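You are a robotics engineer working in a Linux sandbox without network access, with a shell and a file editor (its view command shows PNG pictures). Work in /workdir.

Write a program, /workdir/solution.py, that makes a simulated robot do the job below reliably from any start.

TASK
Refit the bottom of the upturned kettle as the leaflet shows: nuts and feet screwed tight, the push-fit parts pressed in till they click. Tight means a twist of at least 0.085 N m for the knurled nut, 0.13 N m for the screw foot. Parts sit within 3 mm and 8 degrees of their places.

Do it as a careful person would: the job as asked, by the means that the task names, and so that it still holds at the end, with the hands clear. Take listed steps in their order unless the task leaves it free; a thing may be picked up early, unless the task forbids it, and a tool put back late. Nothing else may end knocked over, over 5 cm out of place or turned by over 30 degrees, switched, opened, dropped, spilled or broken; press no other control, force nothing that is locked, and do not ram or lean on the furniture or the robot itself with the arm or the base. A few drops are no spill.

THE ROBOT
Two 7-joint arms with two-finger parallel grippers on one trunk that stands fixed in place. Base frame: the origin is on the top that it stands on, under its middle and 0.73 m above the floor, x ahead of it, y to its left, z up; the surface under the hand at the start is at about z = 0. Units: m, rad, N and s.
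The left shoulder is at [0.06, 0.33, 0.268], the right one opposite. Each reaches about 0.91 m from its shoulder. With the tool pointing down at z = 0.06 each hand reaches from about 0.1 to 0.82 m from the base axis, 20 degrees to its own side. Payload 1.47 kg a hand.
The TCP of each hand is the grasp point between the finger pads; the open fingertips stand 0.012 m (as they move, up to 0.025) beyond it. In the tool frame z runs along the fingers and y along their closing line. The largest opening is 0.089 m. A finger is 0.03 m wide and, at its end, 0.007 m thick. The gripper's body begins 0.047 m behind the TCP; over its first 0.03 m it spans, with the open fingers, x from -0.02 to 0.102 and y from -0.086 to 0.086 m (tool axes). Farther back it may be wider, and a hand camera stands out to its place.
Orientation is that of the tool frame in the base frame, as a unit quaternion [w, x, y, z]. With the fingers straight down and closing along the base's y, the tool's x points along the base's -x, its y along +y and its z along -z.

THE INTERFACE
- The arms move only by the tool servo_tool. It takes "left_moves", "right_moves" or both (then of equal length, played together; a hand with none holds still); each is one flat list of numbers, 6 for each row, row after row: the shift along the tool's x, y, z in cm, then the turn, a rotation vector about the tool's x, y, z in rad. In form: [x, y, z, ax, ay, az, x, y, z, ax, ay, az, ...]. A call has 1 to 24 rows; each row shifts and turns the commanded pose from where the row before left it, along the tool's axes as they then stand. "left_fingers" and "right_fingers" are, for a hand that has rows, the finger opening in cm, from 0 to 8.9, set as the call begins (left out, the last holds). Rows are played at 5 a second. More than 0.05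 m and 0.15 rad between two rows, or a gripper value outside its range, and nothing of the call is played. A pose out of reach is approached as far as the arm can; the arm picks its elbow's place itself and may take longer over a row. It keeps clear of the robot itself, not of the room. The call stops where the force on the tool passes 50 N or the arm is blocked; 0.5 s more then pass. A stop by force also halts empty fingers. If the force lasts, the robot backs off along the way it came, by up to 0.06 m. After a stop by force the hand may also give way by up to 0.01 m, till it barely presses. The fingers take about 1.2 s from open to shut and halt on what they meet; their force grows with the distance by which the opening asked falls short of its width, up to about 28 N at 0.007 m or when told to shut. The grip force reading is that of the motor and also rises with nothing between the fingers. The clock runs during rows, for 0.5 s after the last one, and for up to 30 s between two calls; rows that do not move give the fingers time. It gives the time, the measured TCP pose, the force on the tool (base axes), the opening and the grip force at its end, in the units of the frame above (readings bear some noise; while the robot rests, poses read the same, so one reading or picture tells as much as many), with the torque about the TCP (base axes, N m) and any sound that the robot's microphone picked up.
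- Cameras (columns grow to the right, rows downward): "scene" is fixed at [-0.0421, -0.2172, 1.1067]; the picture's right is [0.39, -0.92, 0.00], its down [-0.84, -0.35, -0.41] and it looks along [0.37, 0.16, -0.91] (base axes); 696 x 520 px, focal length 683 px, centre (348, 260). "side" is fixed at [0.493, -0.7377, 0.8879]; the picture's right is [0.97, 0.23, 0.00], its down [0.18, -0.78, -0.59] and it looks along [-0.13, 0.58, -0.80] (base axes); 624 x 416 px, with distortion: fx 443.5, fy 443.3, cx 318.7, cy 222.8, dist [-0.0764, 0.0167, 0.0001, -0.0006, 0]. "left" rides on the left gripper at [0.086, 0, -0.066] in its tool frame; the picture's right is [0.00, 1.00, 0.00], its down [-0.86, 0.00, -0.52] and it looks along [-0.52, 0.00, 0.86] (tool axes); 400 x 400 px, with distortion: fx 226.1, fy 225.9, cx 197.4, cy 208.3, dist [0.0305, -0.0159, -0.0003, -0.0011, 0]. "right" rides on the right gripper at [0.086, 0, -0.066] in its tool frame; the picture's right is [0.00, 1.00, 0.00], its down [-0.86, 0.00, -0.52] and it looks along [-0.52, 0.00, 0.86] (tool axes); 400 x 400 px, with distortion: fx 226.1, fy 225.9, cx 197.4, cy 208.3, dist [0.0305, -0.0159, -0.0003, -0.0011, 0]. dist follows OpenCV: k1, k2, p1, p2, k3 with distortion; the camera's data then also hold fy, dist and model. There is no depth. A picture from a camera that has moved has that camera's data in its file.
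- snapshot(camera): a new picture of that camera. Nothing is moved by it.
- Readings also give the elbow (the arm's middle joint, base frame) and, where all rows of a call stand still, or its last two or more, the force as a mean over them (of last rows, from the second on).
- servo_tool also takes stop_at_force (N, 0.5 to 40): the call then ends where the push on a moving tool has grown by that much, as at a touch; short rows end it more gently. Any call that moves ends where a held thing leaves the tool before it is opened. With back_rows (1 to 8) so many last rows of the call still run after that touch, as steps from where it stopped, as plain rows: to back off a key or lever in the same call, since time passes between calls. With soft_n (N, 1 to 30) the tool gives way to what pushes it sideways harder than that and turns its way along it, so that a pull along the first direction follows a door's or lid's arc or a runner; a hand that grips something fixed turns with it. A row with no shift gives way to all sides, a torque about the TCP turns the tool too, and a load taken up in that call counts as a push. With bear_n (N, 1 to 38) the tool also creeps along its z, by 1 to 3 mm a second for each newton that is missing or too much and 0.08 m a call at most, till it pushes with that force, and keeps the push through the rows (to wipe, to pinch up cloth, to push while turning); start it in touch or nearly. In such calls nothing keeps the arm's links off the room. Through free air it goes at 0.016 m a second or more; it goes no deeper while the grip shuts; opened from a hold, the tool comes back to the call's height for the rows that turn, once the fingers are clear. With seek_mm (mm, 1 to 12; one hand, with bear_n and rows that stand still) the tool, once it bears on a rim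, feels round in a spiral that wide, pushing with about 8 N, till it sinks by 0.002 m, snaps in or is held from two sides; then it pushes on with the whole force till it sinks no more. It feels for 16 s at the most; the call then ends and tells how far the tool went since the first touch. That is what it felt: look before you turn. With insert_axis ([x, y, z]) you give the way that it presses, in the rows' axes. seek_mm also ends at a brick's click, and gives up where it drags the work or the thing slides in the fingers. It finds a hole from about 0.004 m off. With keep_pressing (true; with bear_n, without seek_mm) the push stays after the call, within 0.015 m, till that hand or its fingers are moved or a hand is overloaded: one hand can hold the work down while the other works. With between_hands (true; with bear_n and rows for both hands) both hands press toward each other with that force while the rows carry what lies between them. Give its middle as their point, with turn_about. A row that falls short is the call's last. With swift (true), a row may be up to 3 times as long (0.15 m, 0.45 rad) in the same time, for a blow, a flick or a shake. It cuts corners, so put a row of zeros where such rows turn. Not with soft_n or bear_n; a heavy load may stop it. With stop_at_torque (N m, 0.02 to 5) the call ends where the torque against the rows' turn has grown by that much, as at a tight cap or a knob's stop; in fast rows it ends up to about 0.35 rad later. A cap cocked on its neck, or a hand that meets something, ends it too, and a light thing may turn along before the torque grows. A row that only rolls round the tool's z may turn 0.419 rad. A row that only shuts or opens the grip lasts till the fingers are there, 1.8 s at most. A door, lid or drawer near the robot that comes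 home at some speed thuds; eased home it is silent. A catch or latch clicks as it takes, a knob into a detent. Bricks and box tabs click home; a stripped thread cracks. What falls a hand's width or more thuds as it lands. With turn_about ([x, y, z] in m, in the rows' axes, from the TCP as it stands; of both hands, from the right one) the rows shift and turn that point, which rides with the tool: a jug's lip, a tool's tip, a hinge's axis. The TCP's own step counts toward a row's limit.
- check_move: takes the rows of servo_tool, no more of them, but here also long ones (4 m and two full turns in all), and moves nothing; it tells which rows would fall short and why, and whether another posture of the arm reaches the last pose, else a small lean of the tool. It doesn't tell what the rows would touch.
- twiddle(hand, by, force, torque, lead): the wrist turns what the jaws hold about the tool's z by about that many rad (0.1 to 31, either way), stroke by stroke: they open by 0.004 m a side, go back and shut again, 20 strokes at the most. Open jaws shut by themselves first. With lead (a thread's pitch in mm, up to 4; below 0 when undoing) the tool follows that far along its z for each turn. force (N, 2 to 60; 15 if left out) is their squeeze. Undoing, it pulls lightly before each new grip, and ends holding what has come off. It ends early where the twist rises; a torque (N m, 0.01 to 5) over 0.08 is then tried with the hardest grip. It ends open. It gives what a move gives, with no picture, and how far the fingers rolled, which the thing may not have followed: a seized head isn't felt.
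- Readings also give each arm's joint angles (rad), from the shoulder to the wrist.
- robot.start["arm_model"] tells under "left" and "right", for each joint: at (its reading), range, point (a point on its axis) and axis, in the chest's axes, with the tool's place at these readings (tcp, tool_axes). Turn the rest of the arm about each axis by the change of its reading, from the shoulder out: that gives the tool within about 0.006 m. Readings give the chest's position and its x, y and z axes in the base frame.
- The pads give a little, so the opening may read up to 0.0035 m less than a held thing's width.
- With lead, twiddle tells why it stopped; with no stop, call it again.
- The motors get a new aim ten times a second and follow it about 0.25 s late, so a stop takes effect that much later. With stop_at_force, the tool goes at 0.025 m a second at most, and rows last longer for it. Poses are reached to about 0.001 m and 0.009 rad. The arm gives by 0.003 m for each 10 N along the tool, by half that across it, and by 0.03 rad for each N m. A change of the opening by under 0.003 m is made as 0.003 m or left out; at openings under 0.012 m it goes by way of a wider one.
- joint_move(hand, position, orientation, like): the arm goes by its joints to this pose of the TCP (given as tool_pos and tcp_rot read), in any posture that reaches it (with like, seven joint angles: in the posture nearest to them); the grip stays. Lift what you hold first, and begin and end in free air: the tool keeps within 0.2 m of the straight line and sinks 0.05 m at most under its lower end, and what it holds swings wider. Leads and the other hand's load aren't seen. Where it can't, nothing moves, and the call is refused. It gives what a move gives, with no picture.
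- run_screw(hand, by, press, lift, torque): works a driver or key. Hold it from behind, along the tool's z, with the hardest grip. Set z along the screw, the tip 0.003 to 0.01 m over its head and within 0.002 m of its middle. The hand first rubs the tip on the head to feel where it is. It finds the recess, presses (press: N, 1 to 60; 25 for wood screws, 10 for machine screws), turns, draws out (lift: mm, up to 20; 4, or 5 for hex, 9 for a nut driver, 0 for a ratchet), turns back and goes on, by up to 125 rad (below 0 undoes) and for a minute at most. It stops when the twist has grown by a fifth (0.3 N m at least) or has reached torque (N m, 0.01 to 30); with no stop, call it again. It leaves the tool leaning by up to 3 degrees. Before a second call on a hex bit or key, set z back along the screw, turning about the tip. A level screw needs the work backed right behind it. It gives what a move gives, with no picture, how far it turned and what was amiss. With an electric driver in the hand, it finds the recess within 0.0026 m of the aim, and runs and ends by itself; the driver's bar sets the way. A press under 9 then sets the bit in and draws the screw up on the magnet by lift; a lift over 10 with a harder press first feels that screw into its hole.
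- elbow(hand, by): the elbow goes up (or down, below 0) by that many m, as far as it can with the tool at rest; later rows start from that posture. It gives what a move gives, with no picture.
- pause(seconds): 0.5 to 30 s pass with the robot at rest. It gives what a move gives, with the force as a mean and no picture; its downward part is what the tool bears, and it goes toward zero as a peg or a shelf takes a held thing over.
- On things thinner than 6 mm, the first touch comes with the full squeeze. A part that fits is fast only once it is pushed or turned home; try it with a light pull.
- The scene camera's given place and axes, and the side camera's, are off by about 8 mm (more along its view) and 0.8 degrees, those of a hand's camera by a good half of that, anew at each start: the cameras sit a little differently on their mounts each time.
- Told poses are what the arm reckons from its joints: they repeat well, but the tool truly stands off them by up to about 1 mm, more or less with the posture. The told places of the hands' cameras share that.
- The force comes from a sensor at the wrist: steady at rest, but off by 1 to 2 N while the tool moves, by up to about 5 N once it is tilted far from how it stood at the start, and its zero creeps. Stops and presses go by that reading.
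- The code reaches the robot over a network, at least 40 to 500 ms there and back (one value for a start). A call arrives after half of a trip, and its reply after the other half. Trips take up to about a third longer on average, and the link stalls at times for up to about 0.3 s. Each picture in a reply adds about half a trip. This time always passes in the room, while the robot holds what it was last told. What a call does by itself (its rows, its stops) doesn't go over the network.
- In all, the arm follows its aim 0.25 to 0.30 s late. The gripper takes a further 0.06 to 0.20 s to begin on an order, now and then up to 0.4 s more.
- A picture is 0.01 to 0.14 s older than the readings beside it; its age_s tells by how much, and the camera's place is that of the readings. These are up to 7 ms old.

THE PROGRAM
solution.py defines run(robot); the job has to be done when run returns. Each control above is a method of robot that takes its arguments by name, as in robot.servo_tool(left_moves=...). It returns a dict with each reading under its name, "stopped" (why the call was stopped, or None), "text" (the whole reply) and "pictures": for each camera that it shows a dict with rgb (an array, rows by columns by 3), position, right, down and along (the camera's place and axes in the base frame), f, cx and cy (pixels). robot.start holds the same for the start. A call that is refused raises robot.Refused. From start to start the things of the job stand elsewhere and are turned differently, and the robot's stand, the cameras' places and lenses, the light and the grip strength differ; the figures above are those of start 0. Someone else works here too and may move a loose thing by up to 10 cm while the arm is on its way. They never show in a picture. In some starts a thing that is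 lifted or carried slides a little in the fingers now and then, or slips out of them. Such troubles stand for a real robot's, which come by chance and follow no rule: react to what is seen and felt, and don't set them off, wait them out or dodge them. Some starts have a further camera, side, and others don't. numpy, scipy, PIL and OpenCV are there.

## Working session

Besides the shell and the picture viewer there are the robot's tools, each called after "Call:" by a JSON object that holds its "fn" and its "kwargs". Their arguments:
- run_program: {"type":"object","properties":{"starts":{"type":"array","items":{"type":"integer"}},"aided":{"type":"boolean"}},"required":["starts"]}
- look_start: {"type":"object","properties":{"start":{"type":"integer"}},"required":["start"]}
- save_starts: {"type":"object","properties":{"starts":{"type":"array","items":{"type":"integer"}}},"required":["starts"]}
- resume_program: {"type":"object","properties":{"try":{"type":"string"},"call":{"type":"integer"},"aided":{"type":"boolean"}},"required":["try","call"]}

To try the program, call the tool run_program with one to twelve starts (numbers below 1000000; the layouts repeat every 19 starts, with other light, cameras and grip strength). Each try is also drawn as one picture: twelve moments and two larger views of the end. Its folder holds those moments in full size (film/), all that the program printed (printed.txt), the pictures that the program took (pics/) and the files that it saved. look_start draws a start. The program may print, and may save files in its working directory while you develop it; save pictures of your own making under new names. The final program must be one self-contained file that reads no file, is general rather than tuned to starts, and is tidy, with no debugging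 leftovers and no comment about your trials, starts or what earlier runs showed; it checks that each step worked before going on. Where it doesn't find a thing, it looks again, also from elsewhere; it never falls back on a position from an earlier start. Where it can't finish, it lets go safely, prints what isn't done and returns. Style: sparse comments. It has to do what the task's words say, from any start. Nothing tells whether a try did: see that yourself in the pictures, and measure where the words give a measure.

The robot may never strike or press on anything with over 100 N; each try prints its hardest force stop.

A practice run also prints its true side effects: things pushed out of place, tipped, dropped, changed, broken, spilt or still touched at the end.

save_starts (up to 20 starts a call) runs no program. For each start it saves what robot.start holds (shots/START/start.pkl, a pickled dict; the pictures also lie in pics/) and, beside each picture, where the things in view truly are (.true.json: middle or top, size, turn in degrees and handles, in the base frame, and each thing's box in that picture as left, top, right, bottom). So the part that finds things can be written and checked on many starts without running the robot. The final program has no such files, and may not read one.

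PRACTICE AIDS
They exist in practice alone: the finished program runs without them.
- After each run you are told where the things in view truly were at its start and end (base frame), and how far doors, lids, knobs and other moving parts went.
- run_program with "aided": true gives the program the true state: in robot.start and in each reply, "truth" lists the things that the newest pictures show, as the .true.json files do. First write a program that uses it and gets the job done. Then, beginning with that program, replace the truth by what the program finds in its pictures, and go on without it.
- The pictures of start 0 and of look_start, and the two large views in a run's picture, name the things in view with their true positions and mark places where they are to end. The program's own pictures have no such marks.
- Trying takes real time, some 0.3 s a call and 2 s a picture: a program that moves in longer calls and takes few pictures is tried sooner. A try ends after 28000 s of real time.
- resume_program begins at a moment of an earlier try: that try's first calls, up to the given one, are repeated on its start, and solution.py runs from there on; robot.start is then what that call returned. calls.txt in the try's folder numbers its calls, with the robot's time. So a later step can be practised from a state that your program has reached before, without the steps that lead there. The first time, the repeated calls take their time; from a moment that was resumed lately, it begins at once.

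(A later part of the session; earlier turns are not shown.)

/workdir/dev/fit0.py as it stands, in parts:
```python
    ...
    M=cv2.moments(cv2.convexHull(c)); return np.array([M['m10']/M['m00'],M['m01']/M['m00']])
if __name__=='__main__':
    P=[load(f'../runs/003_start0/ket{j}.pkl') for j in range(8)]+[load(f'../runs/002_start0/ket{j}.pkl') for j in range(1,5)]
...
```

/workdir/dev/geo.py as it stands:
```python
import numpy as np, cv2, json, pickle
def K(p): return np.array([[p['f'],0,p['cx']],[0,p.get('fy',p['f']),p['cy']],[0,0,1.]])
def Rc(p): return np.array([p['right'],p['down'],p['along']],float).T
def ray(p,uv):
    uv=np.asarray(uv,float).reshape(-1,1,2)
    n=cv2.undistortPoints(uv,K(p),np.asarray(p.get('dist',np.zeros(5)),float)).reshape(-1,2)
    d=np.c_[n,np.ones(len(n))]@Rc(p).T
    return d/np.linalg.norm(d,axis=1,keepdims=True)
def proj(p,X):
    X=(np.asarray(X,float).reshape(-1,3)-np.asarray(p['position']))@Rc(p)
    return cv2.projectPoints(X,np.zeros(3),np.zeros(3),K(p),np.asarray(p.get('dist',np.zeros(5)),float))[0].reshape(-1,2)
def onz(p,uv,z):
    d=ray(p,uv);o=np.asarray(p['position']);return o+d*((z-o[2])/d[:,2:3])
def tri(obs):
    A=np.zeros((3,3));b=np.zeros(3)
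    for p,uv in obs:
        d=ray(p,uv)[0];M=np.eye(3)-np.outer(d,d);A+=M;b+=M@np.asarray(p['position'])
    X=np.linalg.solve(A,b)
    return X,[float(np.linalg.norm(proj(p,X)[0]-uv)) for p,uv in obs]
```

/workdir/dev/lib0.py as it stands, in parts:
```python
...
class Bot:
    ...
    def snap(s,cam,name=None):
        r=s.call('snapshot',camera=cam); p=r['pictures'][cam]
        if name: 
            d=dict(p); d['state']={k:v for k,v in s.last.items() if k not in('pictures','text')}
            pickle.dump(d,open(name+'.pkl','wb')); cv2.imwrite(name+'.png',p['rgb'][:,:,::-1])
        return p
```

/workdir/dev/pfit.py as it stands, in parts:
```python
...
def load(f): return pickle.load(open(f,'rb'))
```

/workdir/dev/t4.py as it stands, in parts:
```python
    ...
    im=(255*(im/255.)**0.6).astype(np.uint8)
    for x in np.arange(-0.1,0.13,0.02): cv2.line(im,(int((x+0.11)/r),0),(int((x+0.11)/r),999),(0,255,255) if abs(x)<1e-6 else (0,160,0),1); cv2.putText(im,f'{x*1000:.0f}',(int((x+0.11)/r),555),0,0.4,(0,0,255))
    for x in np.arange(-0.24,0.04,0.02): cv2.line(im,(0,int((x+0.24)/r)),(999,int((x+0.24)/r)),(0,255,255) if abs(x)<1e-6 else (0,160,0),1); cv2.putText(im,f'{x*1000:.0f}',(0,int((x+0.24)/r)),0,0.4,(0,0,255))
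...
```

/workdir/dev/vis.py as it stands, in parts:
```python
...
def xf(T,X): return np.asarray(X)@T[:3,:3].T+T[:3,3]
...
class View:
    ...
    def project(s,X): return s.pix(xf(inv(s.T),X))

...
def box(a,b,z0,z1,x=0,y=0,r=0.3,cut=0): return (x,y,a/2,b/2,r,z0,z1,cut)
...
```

View /tmp/a.png

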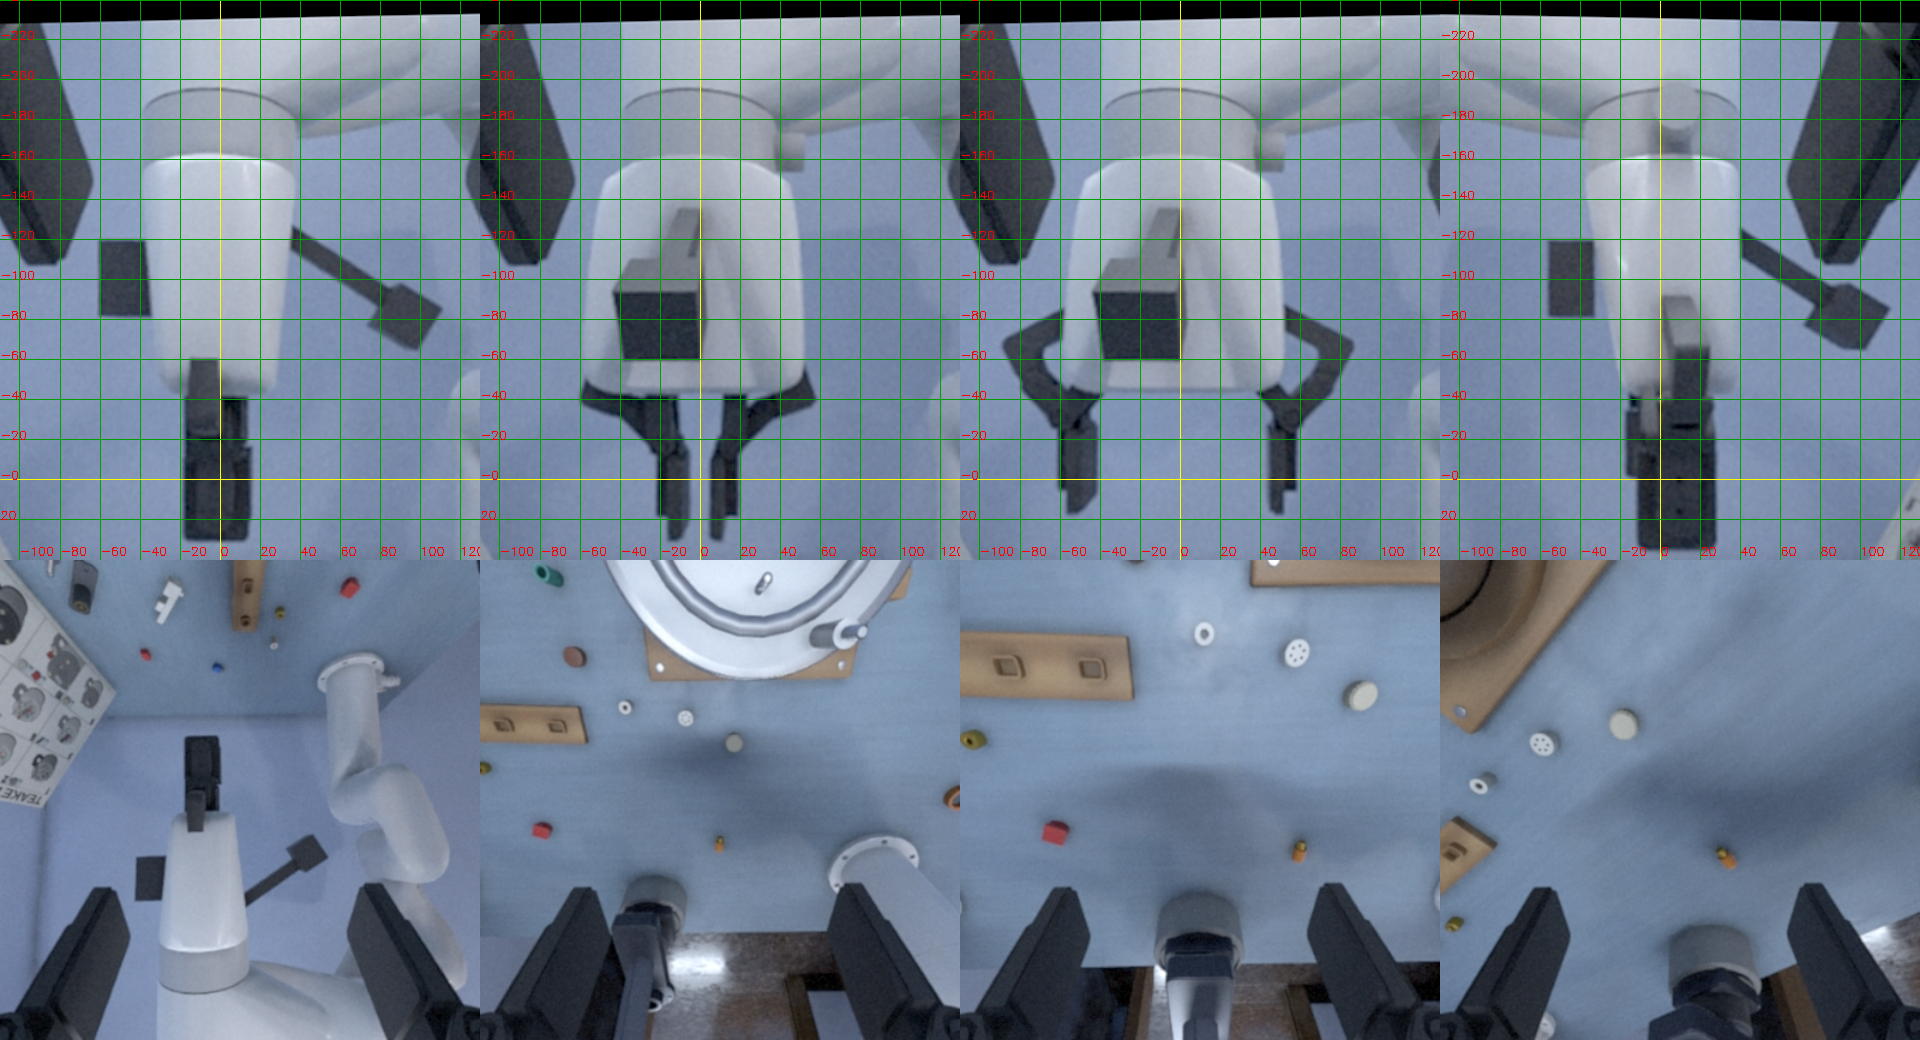

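View /tmp/b.png

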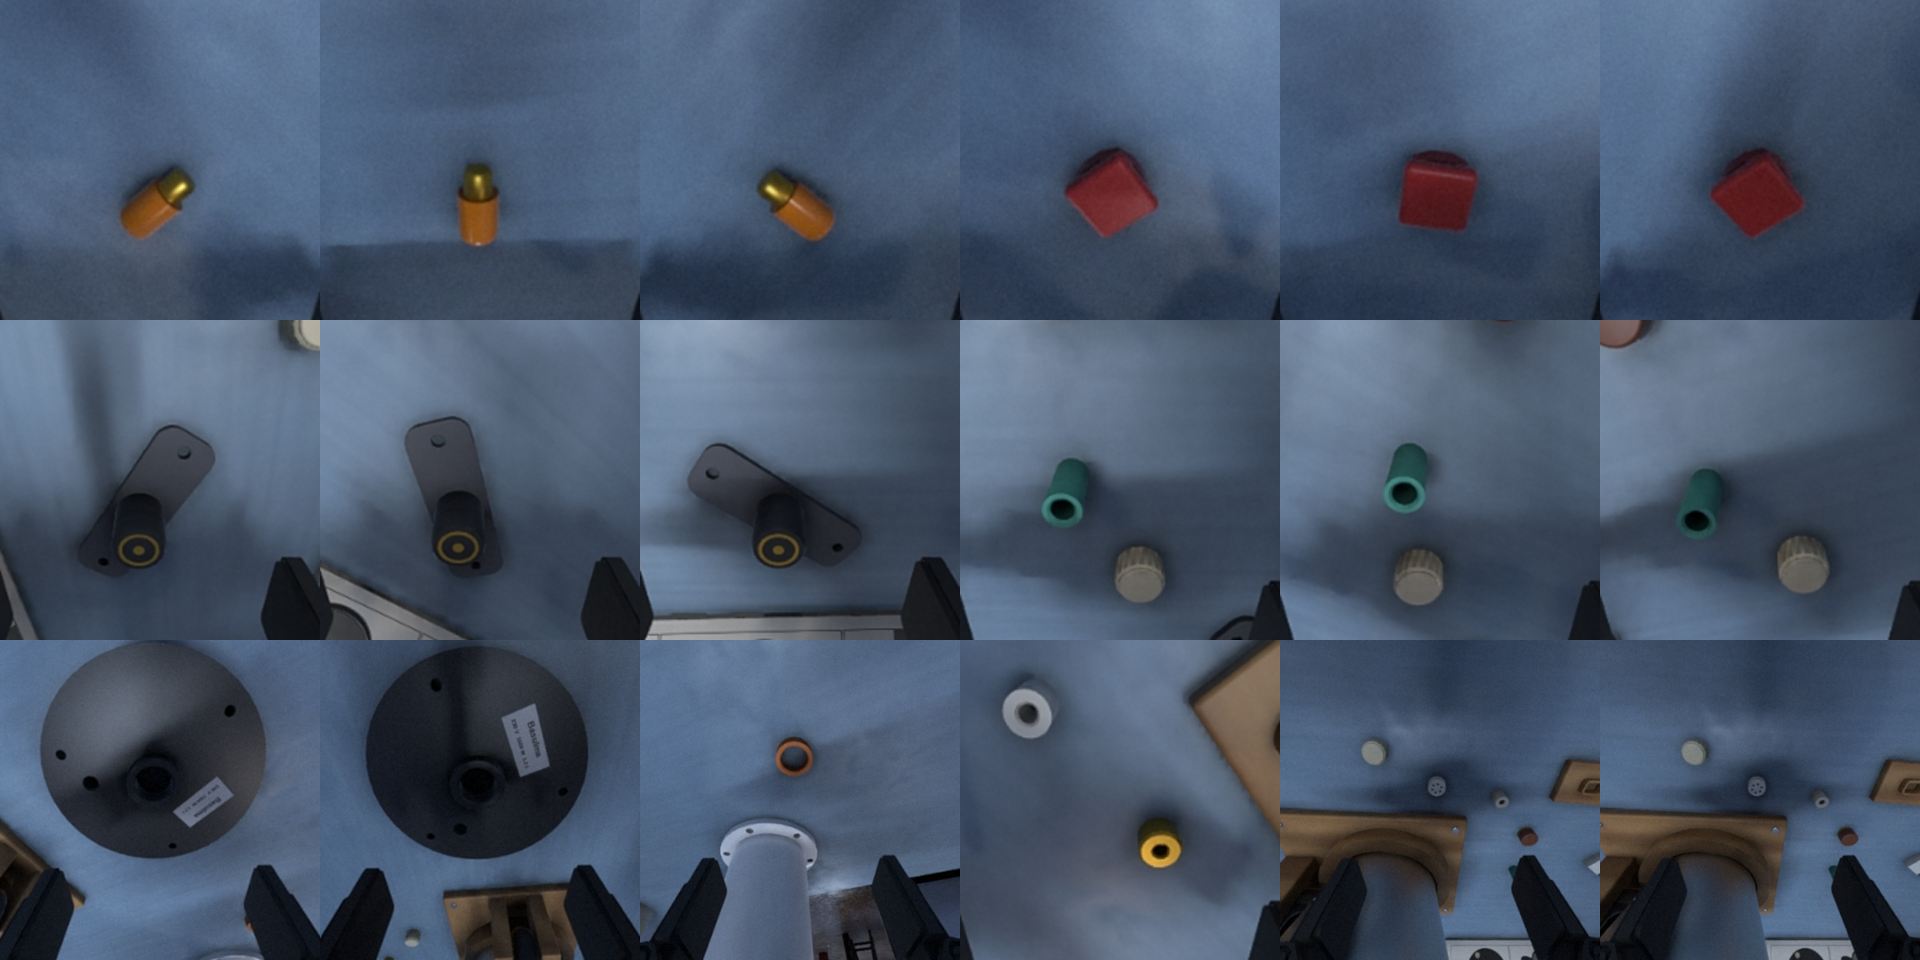

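```bash
cd /workdir
cd dev; cat > t5.py <<'E'
from pfit import *
import geo
par,pose,cal=load('k1.pkl')
def rect(v,z,x0,x1,y0,y1,r,T=np.eye(4),step=0.05):
    X,Y=np.meshgrid(np.arange(x0,x1,r),np.arange(y0,y1,r),indexing='ij')
    uv=v.project(xf(T,np.stack([X,Y,0*X+z],-1))).astype(np.float32)
    im=cv2.remap(v.rgb[:,:,::-1].copy(),uv[...,0],uv[...,1],cv2.INTER_CUBIC); im=(255*(im/255.)**0.7).astype(np.uint8)
    for x in np.arange(np.ceil(x0/step)*step,x1,step): k=int((x-x0)/r); im[k,::4]=(0,255,0); cv2.putText(im,f'{x*1000:.0f}',(0,k),0,0.4,(0,0,255))
    for y in np.arange(np.ceil(y0/step)*step,y1,step): k=int((y-y0)/r); im[::4,k]=(0,255,0); cv2.putText(im,f'{y*1000:.0f}',(k,10),0,0.4,(0,0,255))
    return im
if __name__=='__main__':
    a=rect(View(load('../runs/006_start0/grip0.pkl'),cal),0,0.0,0.75,0.0,0.75,0.00125)
    b=rect(View(load('../runs/002_start0/ket0.pkl'),cal),0,0.15,0.9,-0.45,0.3,0.00125)
    c=rect(View(load('../runs/006_start0/pole0.pkl'),cal),0,-0.15,0.45,-0.4,0.2,0.001)
    cv2.imwrite('/tmp/a.png',np.hstack([a[:600,:600],b[:600,:600],c[:600,:600]]))
    L=[load(f'../runs/002_start0/leaf{i}.pkl') for i in range(9)]
    def g(i,x,y): return (L[i],np.array([399-((x-600*(i%3))/1.5),399-((y-600*(i//3))/1.5)]))
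    print('top left',geo.tri([g(0,122,202),g(3,118,605)]))
    print('top right',geo.tri([g(2,1694,199),g(5,1694,622)]))
    print('bottom left',geo.onz(*g(6,93,1662),0.0),'bottom right',geo.onz(*g(8,1739,1638),0.0))
    import pickle
    ims=[]
    for i,cam,box in((4,'scene',(0,130,230,360)),(7,'scene',(80,350,130,330)),(8,'scene',(100,520,80,330)),(3,'scene',(230,440,220,430))):
        im=pickle.load(open(f'../shots/{i}/start.pkl','rb'))['pictures'][cam]['rgb'][:,:,::-1]
        if i==4: box=(200,420,0,220)
        if i==7: box=(150,370,90,310)
        if i==8: box=(280,520,80,320)
        if i==3: box=(130,400,180,450)
        ims.append(cv2.resize((255*(im[box[0]:box[1],box[2]:box[3]]/255.)**0.6).astype(np.uint8),(450,450),interpolation=cv2.INTER_CUBIC))
    cv2.imwrite('/tmp/a.png',np.vstack([cv2.imread('/tmp/a.png'),np.hstack(ims)]))
E
python3 t5.py
```

```text
top left (array([0.71492595, 0.38292907, 0.2638874 ]), [0.003461192758530483, 0.055254689817276166])
top right (array([ 0.72956612, -0.03660801,  0.26237182]), [0.4062901872548744, 0.40476871551225585])
bottom left [[0.5677644  0.37942997 0.        ]] bottom right [[ 0.58324625 -0.04480521  0.        ]]
```

View /tmp/a.png

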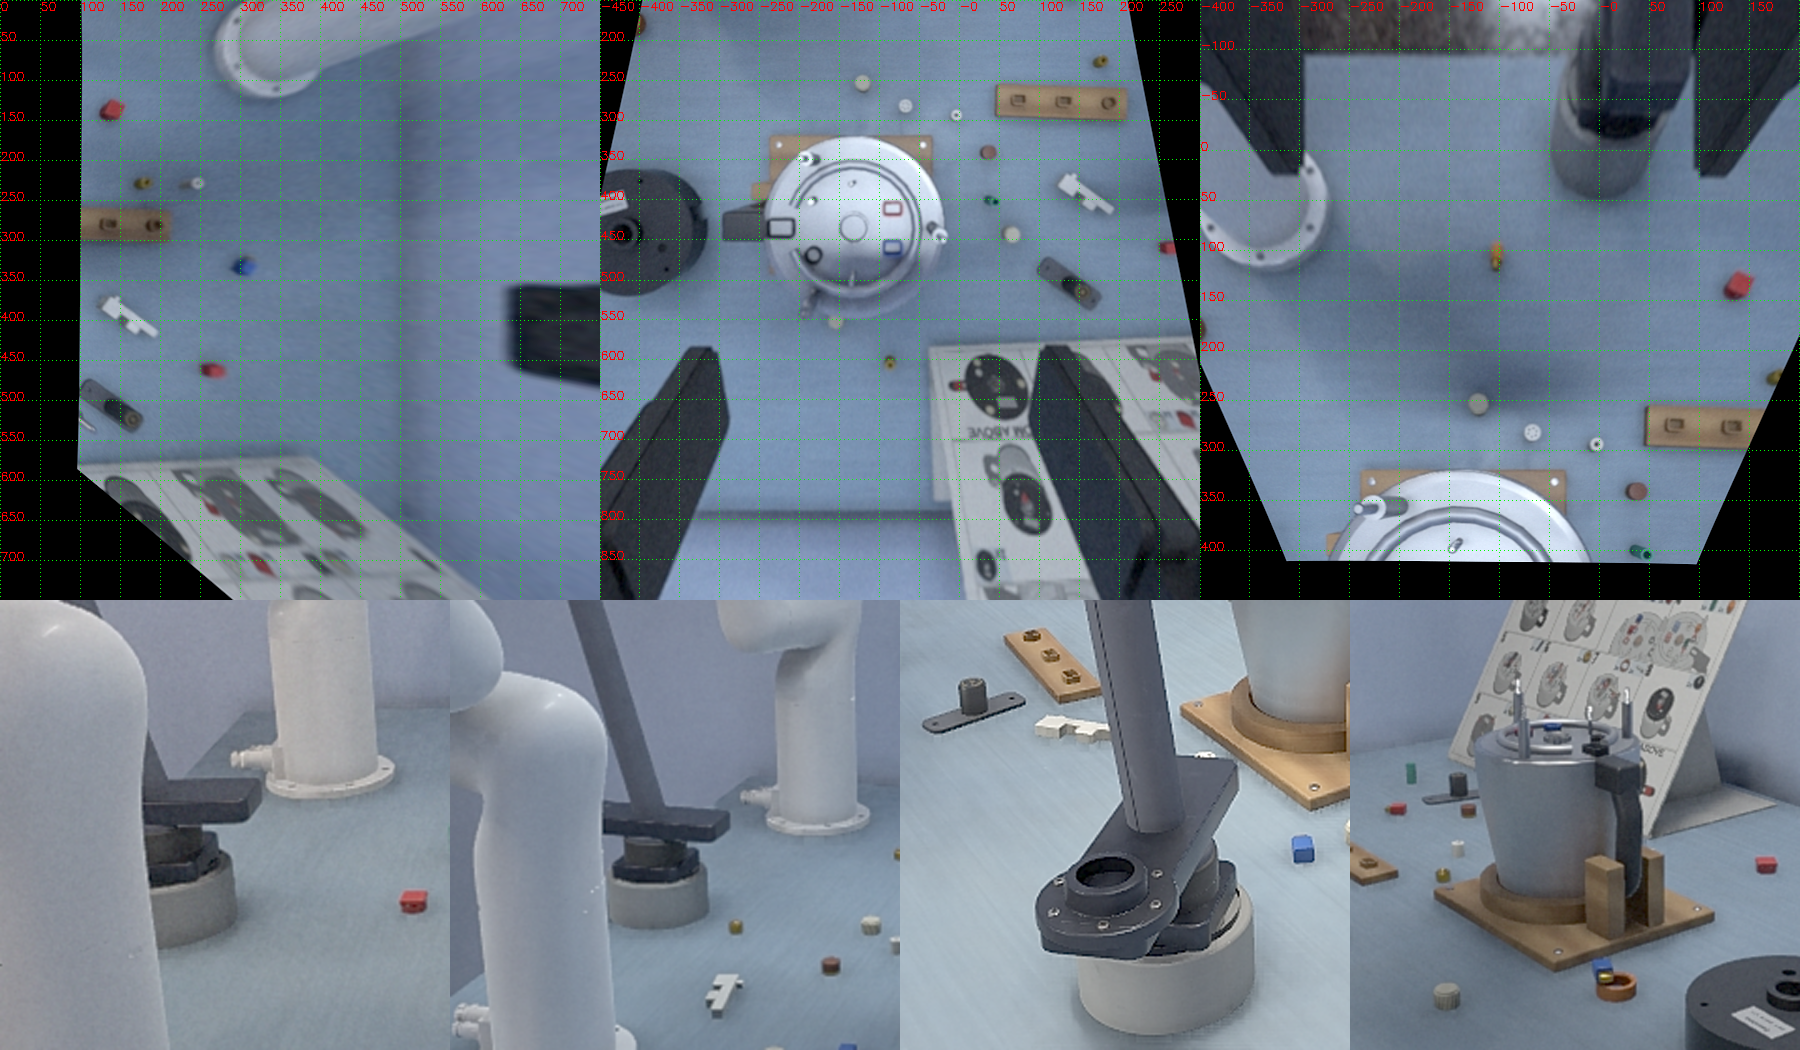

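```bash
cd /workdir; ls -la . dev runs
```

```text
.:
total 40
drwxr-xr-x  7 agent agent 4096 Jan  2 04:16 .
drwxr-xr-x 22 root  root  4096 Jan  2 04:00 ..
drwxr-xr-x  2 agent agent 4096 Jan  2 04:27 dev
drwxr-xr-x  2 agent agent 4096 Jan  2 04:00 pics
drwxr-xr-x  6 agent agent 4096 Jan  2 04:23 runs
drwxr-xr-x 26 agent agent 4096 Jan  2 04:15 shots
-rw-r--r--  1 agent agent 4503 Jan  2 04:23 solution.py
drwxr-xr-x  3 agent agent 4096 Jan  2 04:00 start0

dev:
total 64
drwxr-xr-x 2 agent agent 4096 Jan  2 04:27 .
drwxr-xr-x 7 agent agent 4096 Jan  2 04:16 ..
-rw-r--r-- 1 agent agent  244 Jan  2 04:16 c0.pkl
-rw-r--r-- 1 agent agent 1600 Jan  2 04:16 fit0.py
-rw-r--r-- 1 agent agent  995 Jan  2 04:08 geo.py
-rw-r--r-- 1 agent agent 1323 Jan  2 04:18 k0.pkl
-rw-r--r-- 1 agent agent 1357 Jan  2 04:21 k1.pkl
-rw-r--r-- 1 agent agent 2028 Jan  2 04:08 lib0.py
-rw-r--r-- 1 agent agent 2605 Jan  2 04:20 pfit.py
-rw-r--r-- 1 agent agent 1882 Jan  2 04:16 t1.py
-rw-r--r-- 1 agent agent 1342 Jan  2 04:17 t2.py
-rw-r--r-- 1 agent agent  795 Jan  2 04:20 t3.py
-rw-r--r-- 1 agent agent 1717 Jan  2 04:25 t4.py
-rw-r--r-- 1 agent agent 2059 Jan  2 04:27 t5.py
-rw-r--r-- 1 agent agent 4263 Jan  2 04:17 vis.py

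runs:
total 24
drwxr-xr-x 6 agent agent 4096 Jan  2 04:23 .
drwxr-xr-x 7 agent agent 4096 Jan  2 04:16 ..
drwxr-xr-x 4 agent agent 4096 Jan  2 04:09 002_start0
drwxr-xr-x 4 agent agent 4096 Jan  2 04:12 003_start0
drwxr-xr-x 4 agent agent 4096 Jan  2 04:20 005_start0
drwxr-xr-x 4 agent agent 4096 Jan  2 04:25 006_start0
```

```bash
cd /workdir; cat dev/geo.py dev/lib0.py dev/vis.py dev/pfit.py
```

```text
import numpy as np, cv2, json, pickle
def K(p): return np.array([[p['f'],0,p['cx']],[0,p.get('fy',p['f']),p['cy']],[0,0,1.]])
def Rc(p): return np.array([p['right'],p['down'],p['along']],float).T
def ray(p,uv):
    uv=np.asarray(uv,float).reshape(-1,1,2)
    n=cv2.undistortPoints(uv,K(p),np.asarray(p.get('dist',np.zeros(5)),float)).reshape(-1,2)
    d=np.c_[n,np.ones(len(n))]@Rc(p).T
    return d/np.linalg.norm(d,axis=1,keepdims=True)
def proj(p,X):
    X=(np.asarray(X,float).reshape(-1,3)-np.asarray(p['position']))@Rc(p)
    return cv2.projectPoints(X,np.zeros(3),np.zeros(3),K(p),np.asarray(p.get('dist',np.zeros(5)),float))[0].reshape(-1,2)
def onz(p,uv,z):
    d=ray(p,uv);o=np.asarray(p['position']);return o+d*((z-o[2])/d[:,2:3])
def tri(obs):
    A=np.zeros((3,3));b=np.zeros(3)
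    for p,uv in obs:
        d=ray(p,uv)[0];M=np.eye(3)-np.outer(d,d);A+=M;b+=M@np.asarray(p['position'])
    X=np.linalg.solve(A,b)
    return X,[float(np.linalg.norm(proj(p,X)[0]-uv)) for p,uv in obs]
import numpy as np, cv2, pickle, time
from scipy.spatial.transform import Rotation as Rot
CAM_P=np.array([0.086,0,-0.066])
CAM_R=np.array([[0,1,0],[-0.8556,0,-0.5176],[-0.5176,0,0.8556]]).T
DOWN=np.diag([-1.,1,-1])
def rz(a): return Rot.from_rotvec([0,0,a]).as_matrix()
def ry(a): return Rot.from_rotvec([0,a,0]).as_matrix()
def rx(a): return Rot.from_rotvec([a,0,0]).as_matrix()
class Bot:
    def __init__(s,robot): s.r=robot; s.last=robot.start; s.n=0
    def pose(s,h):
        q=s.last[h+'_tcp_rot']
        return np.array(s.last[h+'_tool_pos'],float),Rot.from_quat([q[1],q[2],q[3],q[0]]).as_matrix()
    def call(s,name,**k):
        t=time.time()
        r=getattr(s.r,name)(**k)
        if 'left_tool_pos' in r: s.last=r
        s.dt=time.time()-t
        return r
    def rows(s,h,way,step=0.045,turn=0.14):
        p,R=s.pose(h); out=[]
        for p1,R1 in way:
            p1=np.array(p1,float)
            rv=Rot.from_matrix(R.T@R1).as_rotvec()
            n=max(1,int(np.ceil(max(np.linalg.norm(p1-p)/step,np.linalg.norm(rv)/turn))))
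            d=(p1-p)/n
            for i in range(n):
                out.append(list(100*R.T@d)+list(rv/n)); R=R@Rot.from_rotvec(rv/n).as_matrix()
            p=p1
        return out
    def go(s,h,way,fingers=None,step=0.045,turn=0.14,**k):
        rows=s.rows(h,way,step,turn)
        for i in range(0,len(rows),24):
            a={h+'_moves':[float(x) for r in rows[i:i+24] for x in r]}
            if fingers is not None: a[h+'_fingers']=fingers
            r=s.call('servo_tool',**a,**k)
            if r['stopped']: print('STOP',r['stopped']); break
        return r
    def cam_to(s,h,c,Rt,**k):
        return s.go(h,[(np.array(c)-Rt@CAM_P,Rt)],**k)
    def snap(s,cam,name=None):
        r=s.call('snapshot',camera=cam); p=r['pictures'][cam]
        if name: 
            d=dict(p); d['state']={k:v for k,v in s.last.items() if k not in('pictures','text')}
            pickle.dump(d,open(name+'.pkl','wb')); cv2.imwrite(name+'.png',p['rgb'][:,:,::-1])
        return p
import numpy as np, cv2
from scipy.spatial.transform import Rotation as Rot
from scipy.ndimage import map_coordinates

def rotv(v): return Rot.from_rotvec(v).as_matrix()
def rz(a): return rotv([0,0,a])
def frame(R=np.eye(3),p=(0,0,0)):
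    T=np.eye(4);T[:3,:3]=R;T[:3,3]=p;return T
def inv(T): return frame(T[:3,:3].T,-T[:3,:3].T@T[:3,3])
def xf(T,X): return np.asarray(X)@T[:3,:3].T+T[:3,3]
def nudge(x): return frame(rotv(x[3:6]),x[:3])

class View:
    def __init__(s,p,fix=np.eye(4)):
        s.told=frame(np.array([p['right'],p['down'],p['along']],float).T,p['position'])
        s.T=s.told@fix
        s.f=np.array([p['f'],p.get('fy',p['f'])]);s.c=np.array([p['cx'],p['cy']])
        s.dist=np.asarray(p.get('dist',np.zeros(5)),float)
        s.rgb=p['rgb']
        s.soft=cv2.GaussianBlur(p['rgb'].astype(np.float32),(0,0),0.6)
    def pix(s,X):
        z=np.maximum(X[...,2],1e-3);x=X[...,0]/z;y=X[...,1]/z
        k1,k2,p1,p2,k3=s.dist;r=np.minimum(x*x+y*y,2.0);g=1+r*(k1+r*(k2+r*k3))
        return np.stack([x*g+2*p1*x*y+p2*(r+2*x*x),y*g+p1*(r+2*y*y)+2*p2*x*y],-1)*s.f+s.c
    def project(s,X): return s.pix(xf(inv(s.T),X))

# prism: x,y,hx,hy,r,z0,z1,cut  (mm)
def cyl(d,z0,z1,x=0,y=0,cut=0): return (x,y,d/2,d/2,d/2,z0,z1,cut)
def box(a,b,z0,z1,x=0,y=0,r=0.3,cut=0): return (x,y,a/2,b/2,r,z0,z1,cut)
def model(*p):
    m=np.array(p,float);m[:,:7]/=1000;return m
def sdf(m,X):
    d=np.full(X.shape[:-1],1.0)
    for x,y,hx,hy,r,z0,z1,cut in m:
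        a=np.abs(X[...,0]-x)-hx+r;b=np.abs(X[...,1]-y)-hy+r
        e=np.hypot(np.maximum(a,0),np.maximum(b,0))+np.minimum(np.maximum(a,b),0)-r
        h=np.maximum(z0-X[...,2],X[...,2]-z1)
        e=np.hypot(np.maximum(e,0),np.maximum(h,0))+np.minimum(np.maximum(e,h),0)
        d=np.maximum(d,-e) if cut else np.minimum(d,e)
    return d
def outline(pr,n):
    x,y,hx,hy,r=pr[:5]
    if hx==hy==r:
        a=np.arange(n)*2*np.pi/n;N=np.c_[np.cos(a),np.sin(a)];return N*r+[x,y],N
    P=[];N=[];k=max(n//5,2);c=max(n//20,1)
    for i,(sx,sy) in enumerate(((1,1),(-1,1),(-1,-1),(1,-1))):
        a=(i+(np.arange(c)+.5)/c)*np.pi/2;m=np.c_[np.cos(a),np.sin(a)]
        A=np.array([sx*(hx-r),sy*(hy-r)]);P.append(A+m*r);N.append(m)
        m=np.round([np.cos((i+1)*np.pi/2),np.sin((i+1)*np.pi/2)]);B=A*(2*np.abs(m)-1)
        t=((np.arange(k)+.5)/k)[:,None];P.append(A+(B-A)*t+m*r);N.append(np.tile(m,(k,1)))
    return np.vstack(P)+[x,y],np.vstack(N)
def edges(m,eye,ns):
    P=[];T=[];I=[]
    for i,pr in enumerate(m):
        if not ns[i]: continue
        o,N=outline(pr,ns[i]);t=np.c_[-N[:,1],N[:,0],0*N[:,0]]
        for j,z in enumerate(pr[5:7]): P.append(np.c_[o,np.full(len(o),z)]);T.append(t);I.append(np.tile([i,j],(len(o),1)))
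        if not pr[7]:
            x,y,hx,hy,r=pr[:5]
            C=np.array([(x+a*(hx-r),y+b*(hy-r)) for a in(-1,1) for b in(-1,1)])-eye[:2]
            D=np.hypot(*C.T);a0=np.arctan2(y-eye[1],x-eye[0])
            A=(np.arctan2(C[:,1],C[:,0])-a0+np.pi)%(2*np.pi)-np.pi;W=np.arcsin(np.minimum(r/D,1))
            k=max(ns[i]//5,2);z=pr[5]+(pr[6]-pr[5])*(np.arange(k)+.5)/k
            for sg in(-1,1):
                j=np.argmax(sg*A+W);a=a0+A[j]+sg*W[j]
                q=eye[:2]+D[j]*np.cos(W[j])*np.array([np.cos(a),np.sin(a)])
                P.append(np.c_[np.tile(q,(k,1)),z]);T.append(np.tile([0,0,1.],(k,1)));I.append(np.tile([i,2],(k,1)))
    return np.vstack(P),np.vstack(T),np.vstack(I)
STEPS=np.r_[np.arange(0.8,12,0.7),np.arange(12,70,2.0)]/1000
def visible(m,P,eye):
    d=eye-P;d/=np.linalg.norm(d,axis=1,keepdims=True)
    return (np.abs(sdf(m,P))<2e-4)&(sdf(m,P[:,None]+d[:,None]*STEPS[:,None]).min(1)>-5e-5)
def find_edges(v,uv,n,reach):
    t=np.arange(-reach-1,reach+1.01,0.5);side=np.c_[-n[:,1],n[:,0]]
    pr=0
    for k in(-1,0,1):
        g=(uv[:,None]+n[:,None]*t[:,None]+k*side[:,None]).astype(np.float32)
        pr=pr+cv2.remap(v.soft,g[...,0],g[...,1],cv2.INTER_CUBIC,borderMode=cv2.BORDER_REPLICATE)/3
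    g=np.linalg.norm(pr[:,2:]-pr[:,:-2],axis=2);t=t[1:-1]
    peak=(g[:,1:-1]>=g[:,2:])&(g[:,1:-1]>=g[:,:-2])
    sc=g[:,1:-1]*peak*np.exp(-0.5*(t[1:-1]/(0.6*reach))**2)
    j=sc.argmax(1)+1;i=np.arange(len(j));a,b,c=g[i,j-1],g[i,j],g[i,j+1]
    off=t[j]+0.25*np.clip((a-c)/np.minimum(a-2*b+c,-1e-6),-1,1)
    return off,b*(sc.max(1)>0)
from vis import *
import pickle
from scipy.optimize import least_squares
def pfit(pics,build,par,free,pose,cal,ns,freecal=True,iters=(3,2.5,2,1.5,1.5,1.5),posefree=(0,1,2,5),draw=None,use=None,occl=None,zoom=3,crop=None):
    """pics: picture dicts; build(par)->model; pose 4x4; cal 4x4"""
    V=[View(p) for p in pics]; par=dict(par)
    for reach in iters:
        m=build(par);obs=[]
        for v in V:
            T=inv(v.told@cal)@pose;eye=inv(T)[:3,3]
            P,Tn,I=edges(m,eye,ns);ok=visible(m if occl is None else np.vstack([m,occl]),P,eye)
            if use is not None: ok&=use(I)
            uv=v.pix(xf(T,P));d=v.pix(xf(T,P+Tn*1e-4))-uv;L=np.linalg.norm(d,axis=1);n=np.c_[d[:,1],-d[:,0]]/(L[:,None]+1e-9)
            ok&=(uv>4).all(1)&(uv<395).all(1)&(L>0.03)
            off,g=find_edges(v,uv[ok],n[ok],reach)
            obs.append((v,ok,uv[ok]+n[ok]*off[:,None],n[ok],np.sqrt(np.clip((g-3)/25,0,1)),I[ok]))
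        def un(x):
            q=dict(par)
            for k,a in zip(free,x[12:]): q[k]=par[k]+a*1000
            d=np.zeros(6);d[list(posefree)]=x[list(posefree)]
            return q,pose@nudge(d),cal@nudge(x[6:12]*freecal)
        def res(x,raw=False):
            q,po,ca=un(x);m=build(q);r=[]
            for v,ok,e,n,w,I in obs:
                T=inv(v.told@ca)@po;P=edges(m,inv(T)[:3,3],ns)[0][ok]
                r.append(((v.pix(xf(T,P))-e)*n).sum(1)*(1 if raw else w))
            return r if raw else np.concatenate(r+[x*30])
        r=least_squares(res,np.zeros(12+len(free)),loss='cauchy',f_scale=0.35,diff_step=None,x_scale=1e-3,max_nfev=6)
        raw=res(r.x,True); par,pose,cal=un(r.x)
    print('rms',np.sqrt(np.median(r.fun**2)),{k:round(float(par[k]),2) for k in free})
    print('pose',pose[:3,3].round(5),np.degrees(Rot.from_matrix(pose[:3,:3]).as_rotvec()).round(2),'cal',(cal[:3,3]*1000).round(2),np.degrees(Rot.from_matrix(cal[:3,:3]).as_rotvec()).round(2))
    if draw:
        ims=[]
        for k in draw:
            v,ok,e,n,w,I=obs[k];T=inv(v.told@cal)@pose;P=edges(build(par),inv(T)[:3,3],ns)[0][ok];uv=v.pix(xf(T,P))
            im=cv2.resize(v.rgb[:,:,::-1],None,fx=zoom,fy=zoom,interpolation=cv2.INTER_CUBIC)
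            for u in uv: cv2.circle(im,tuple(int(a*16) for a in (u+.5)*zoom-.5),14,(0,255,0),-1,cv2.LINE_AA,4)
            if crop:
                c=np.clip((uv.min(0)+uv.max(0))/2,crop/2,400-crop/2).astype(int)-crop//2; im=im[c[1]*zoom:(c[1]+crop)*zoom,c[0]*zoom:(c[0]+crop)*zoom]
            ims.append(im)
        pfit.ims=ims
    pfit.obs=obs;pfit.raw=raw
    return par,pose,cal
def load(f): return pickle.load(open(f,'rb'))
```

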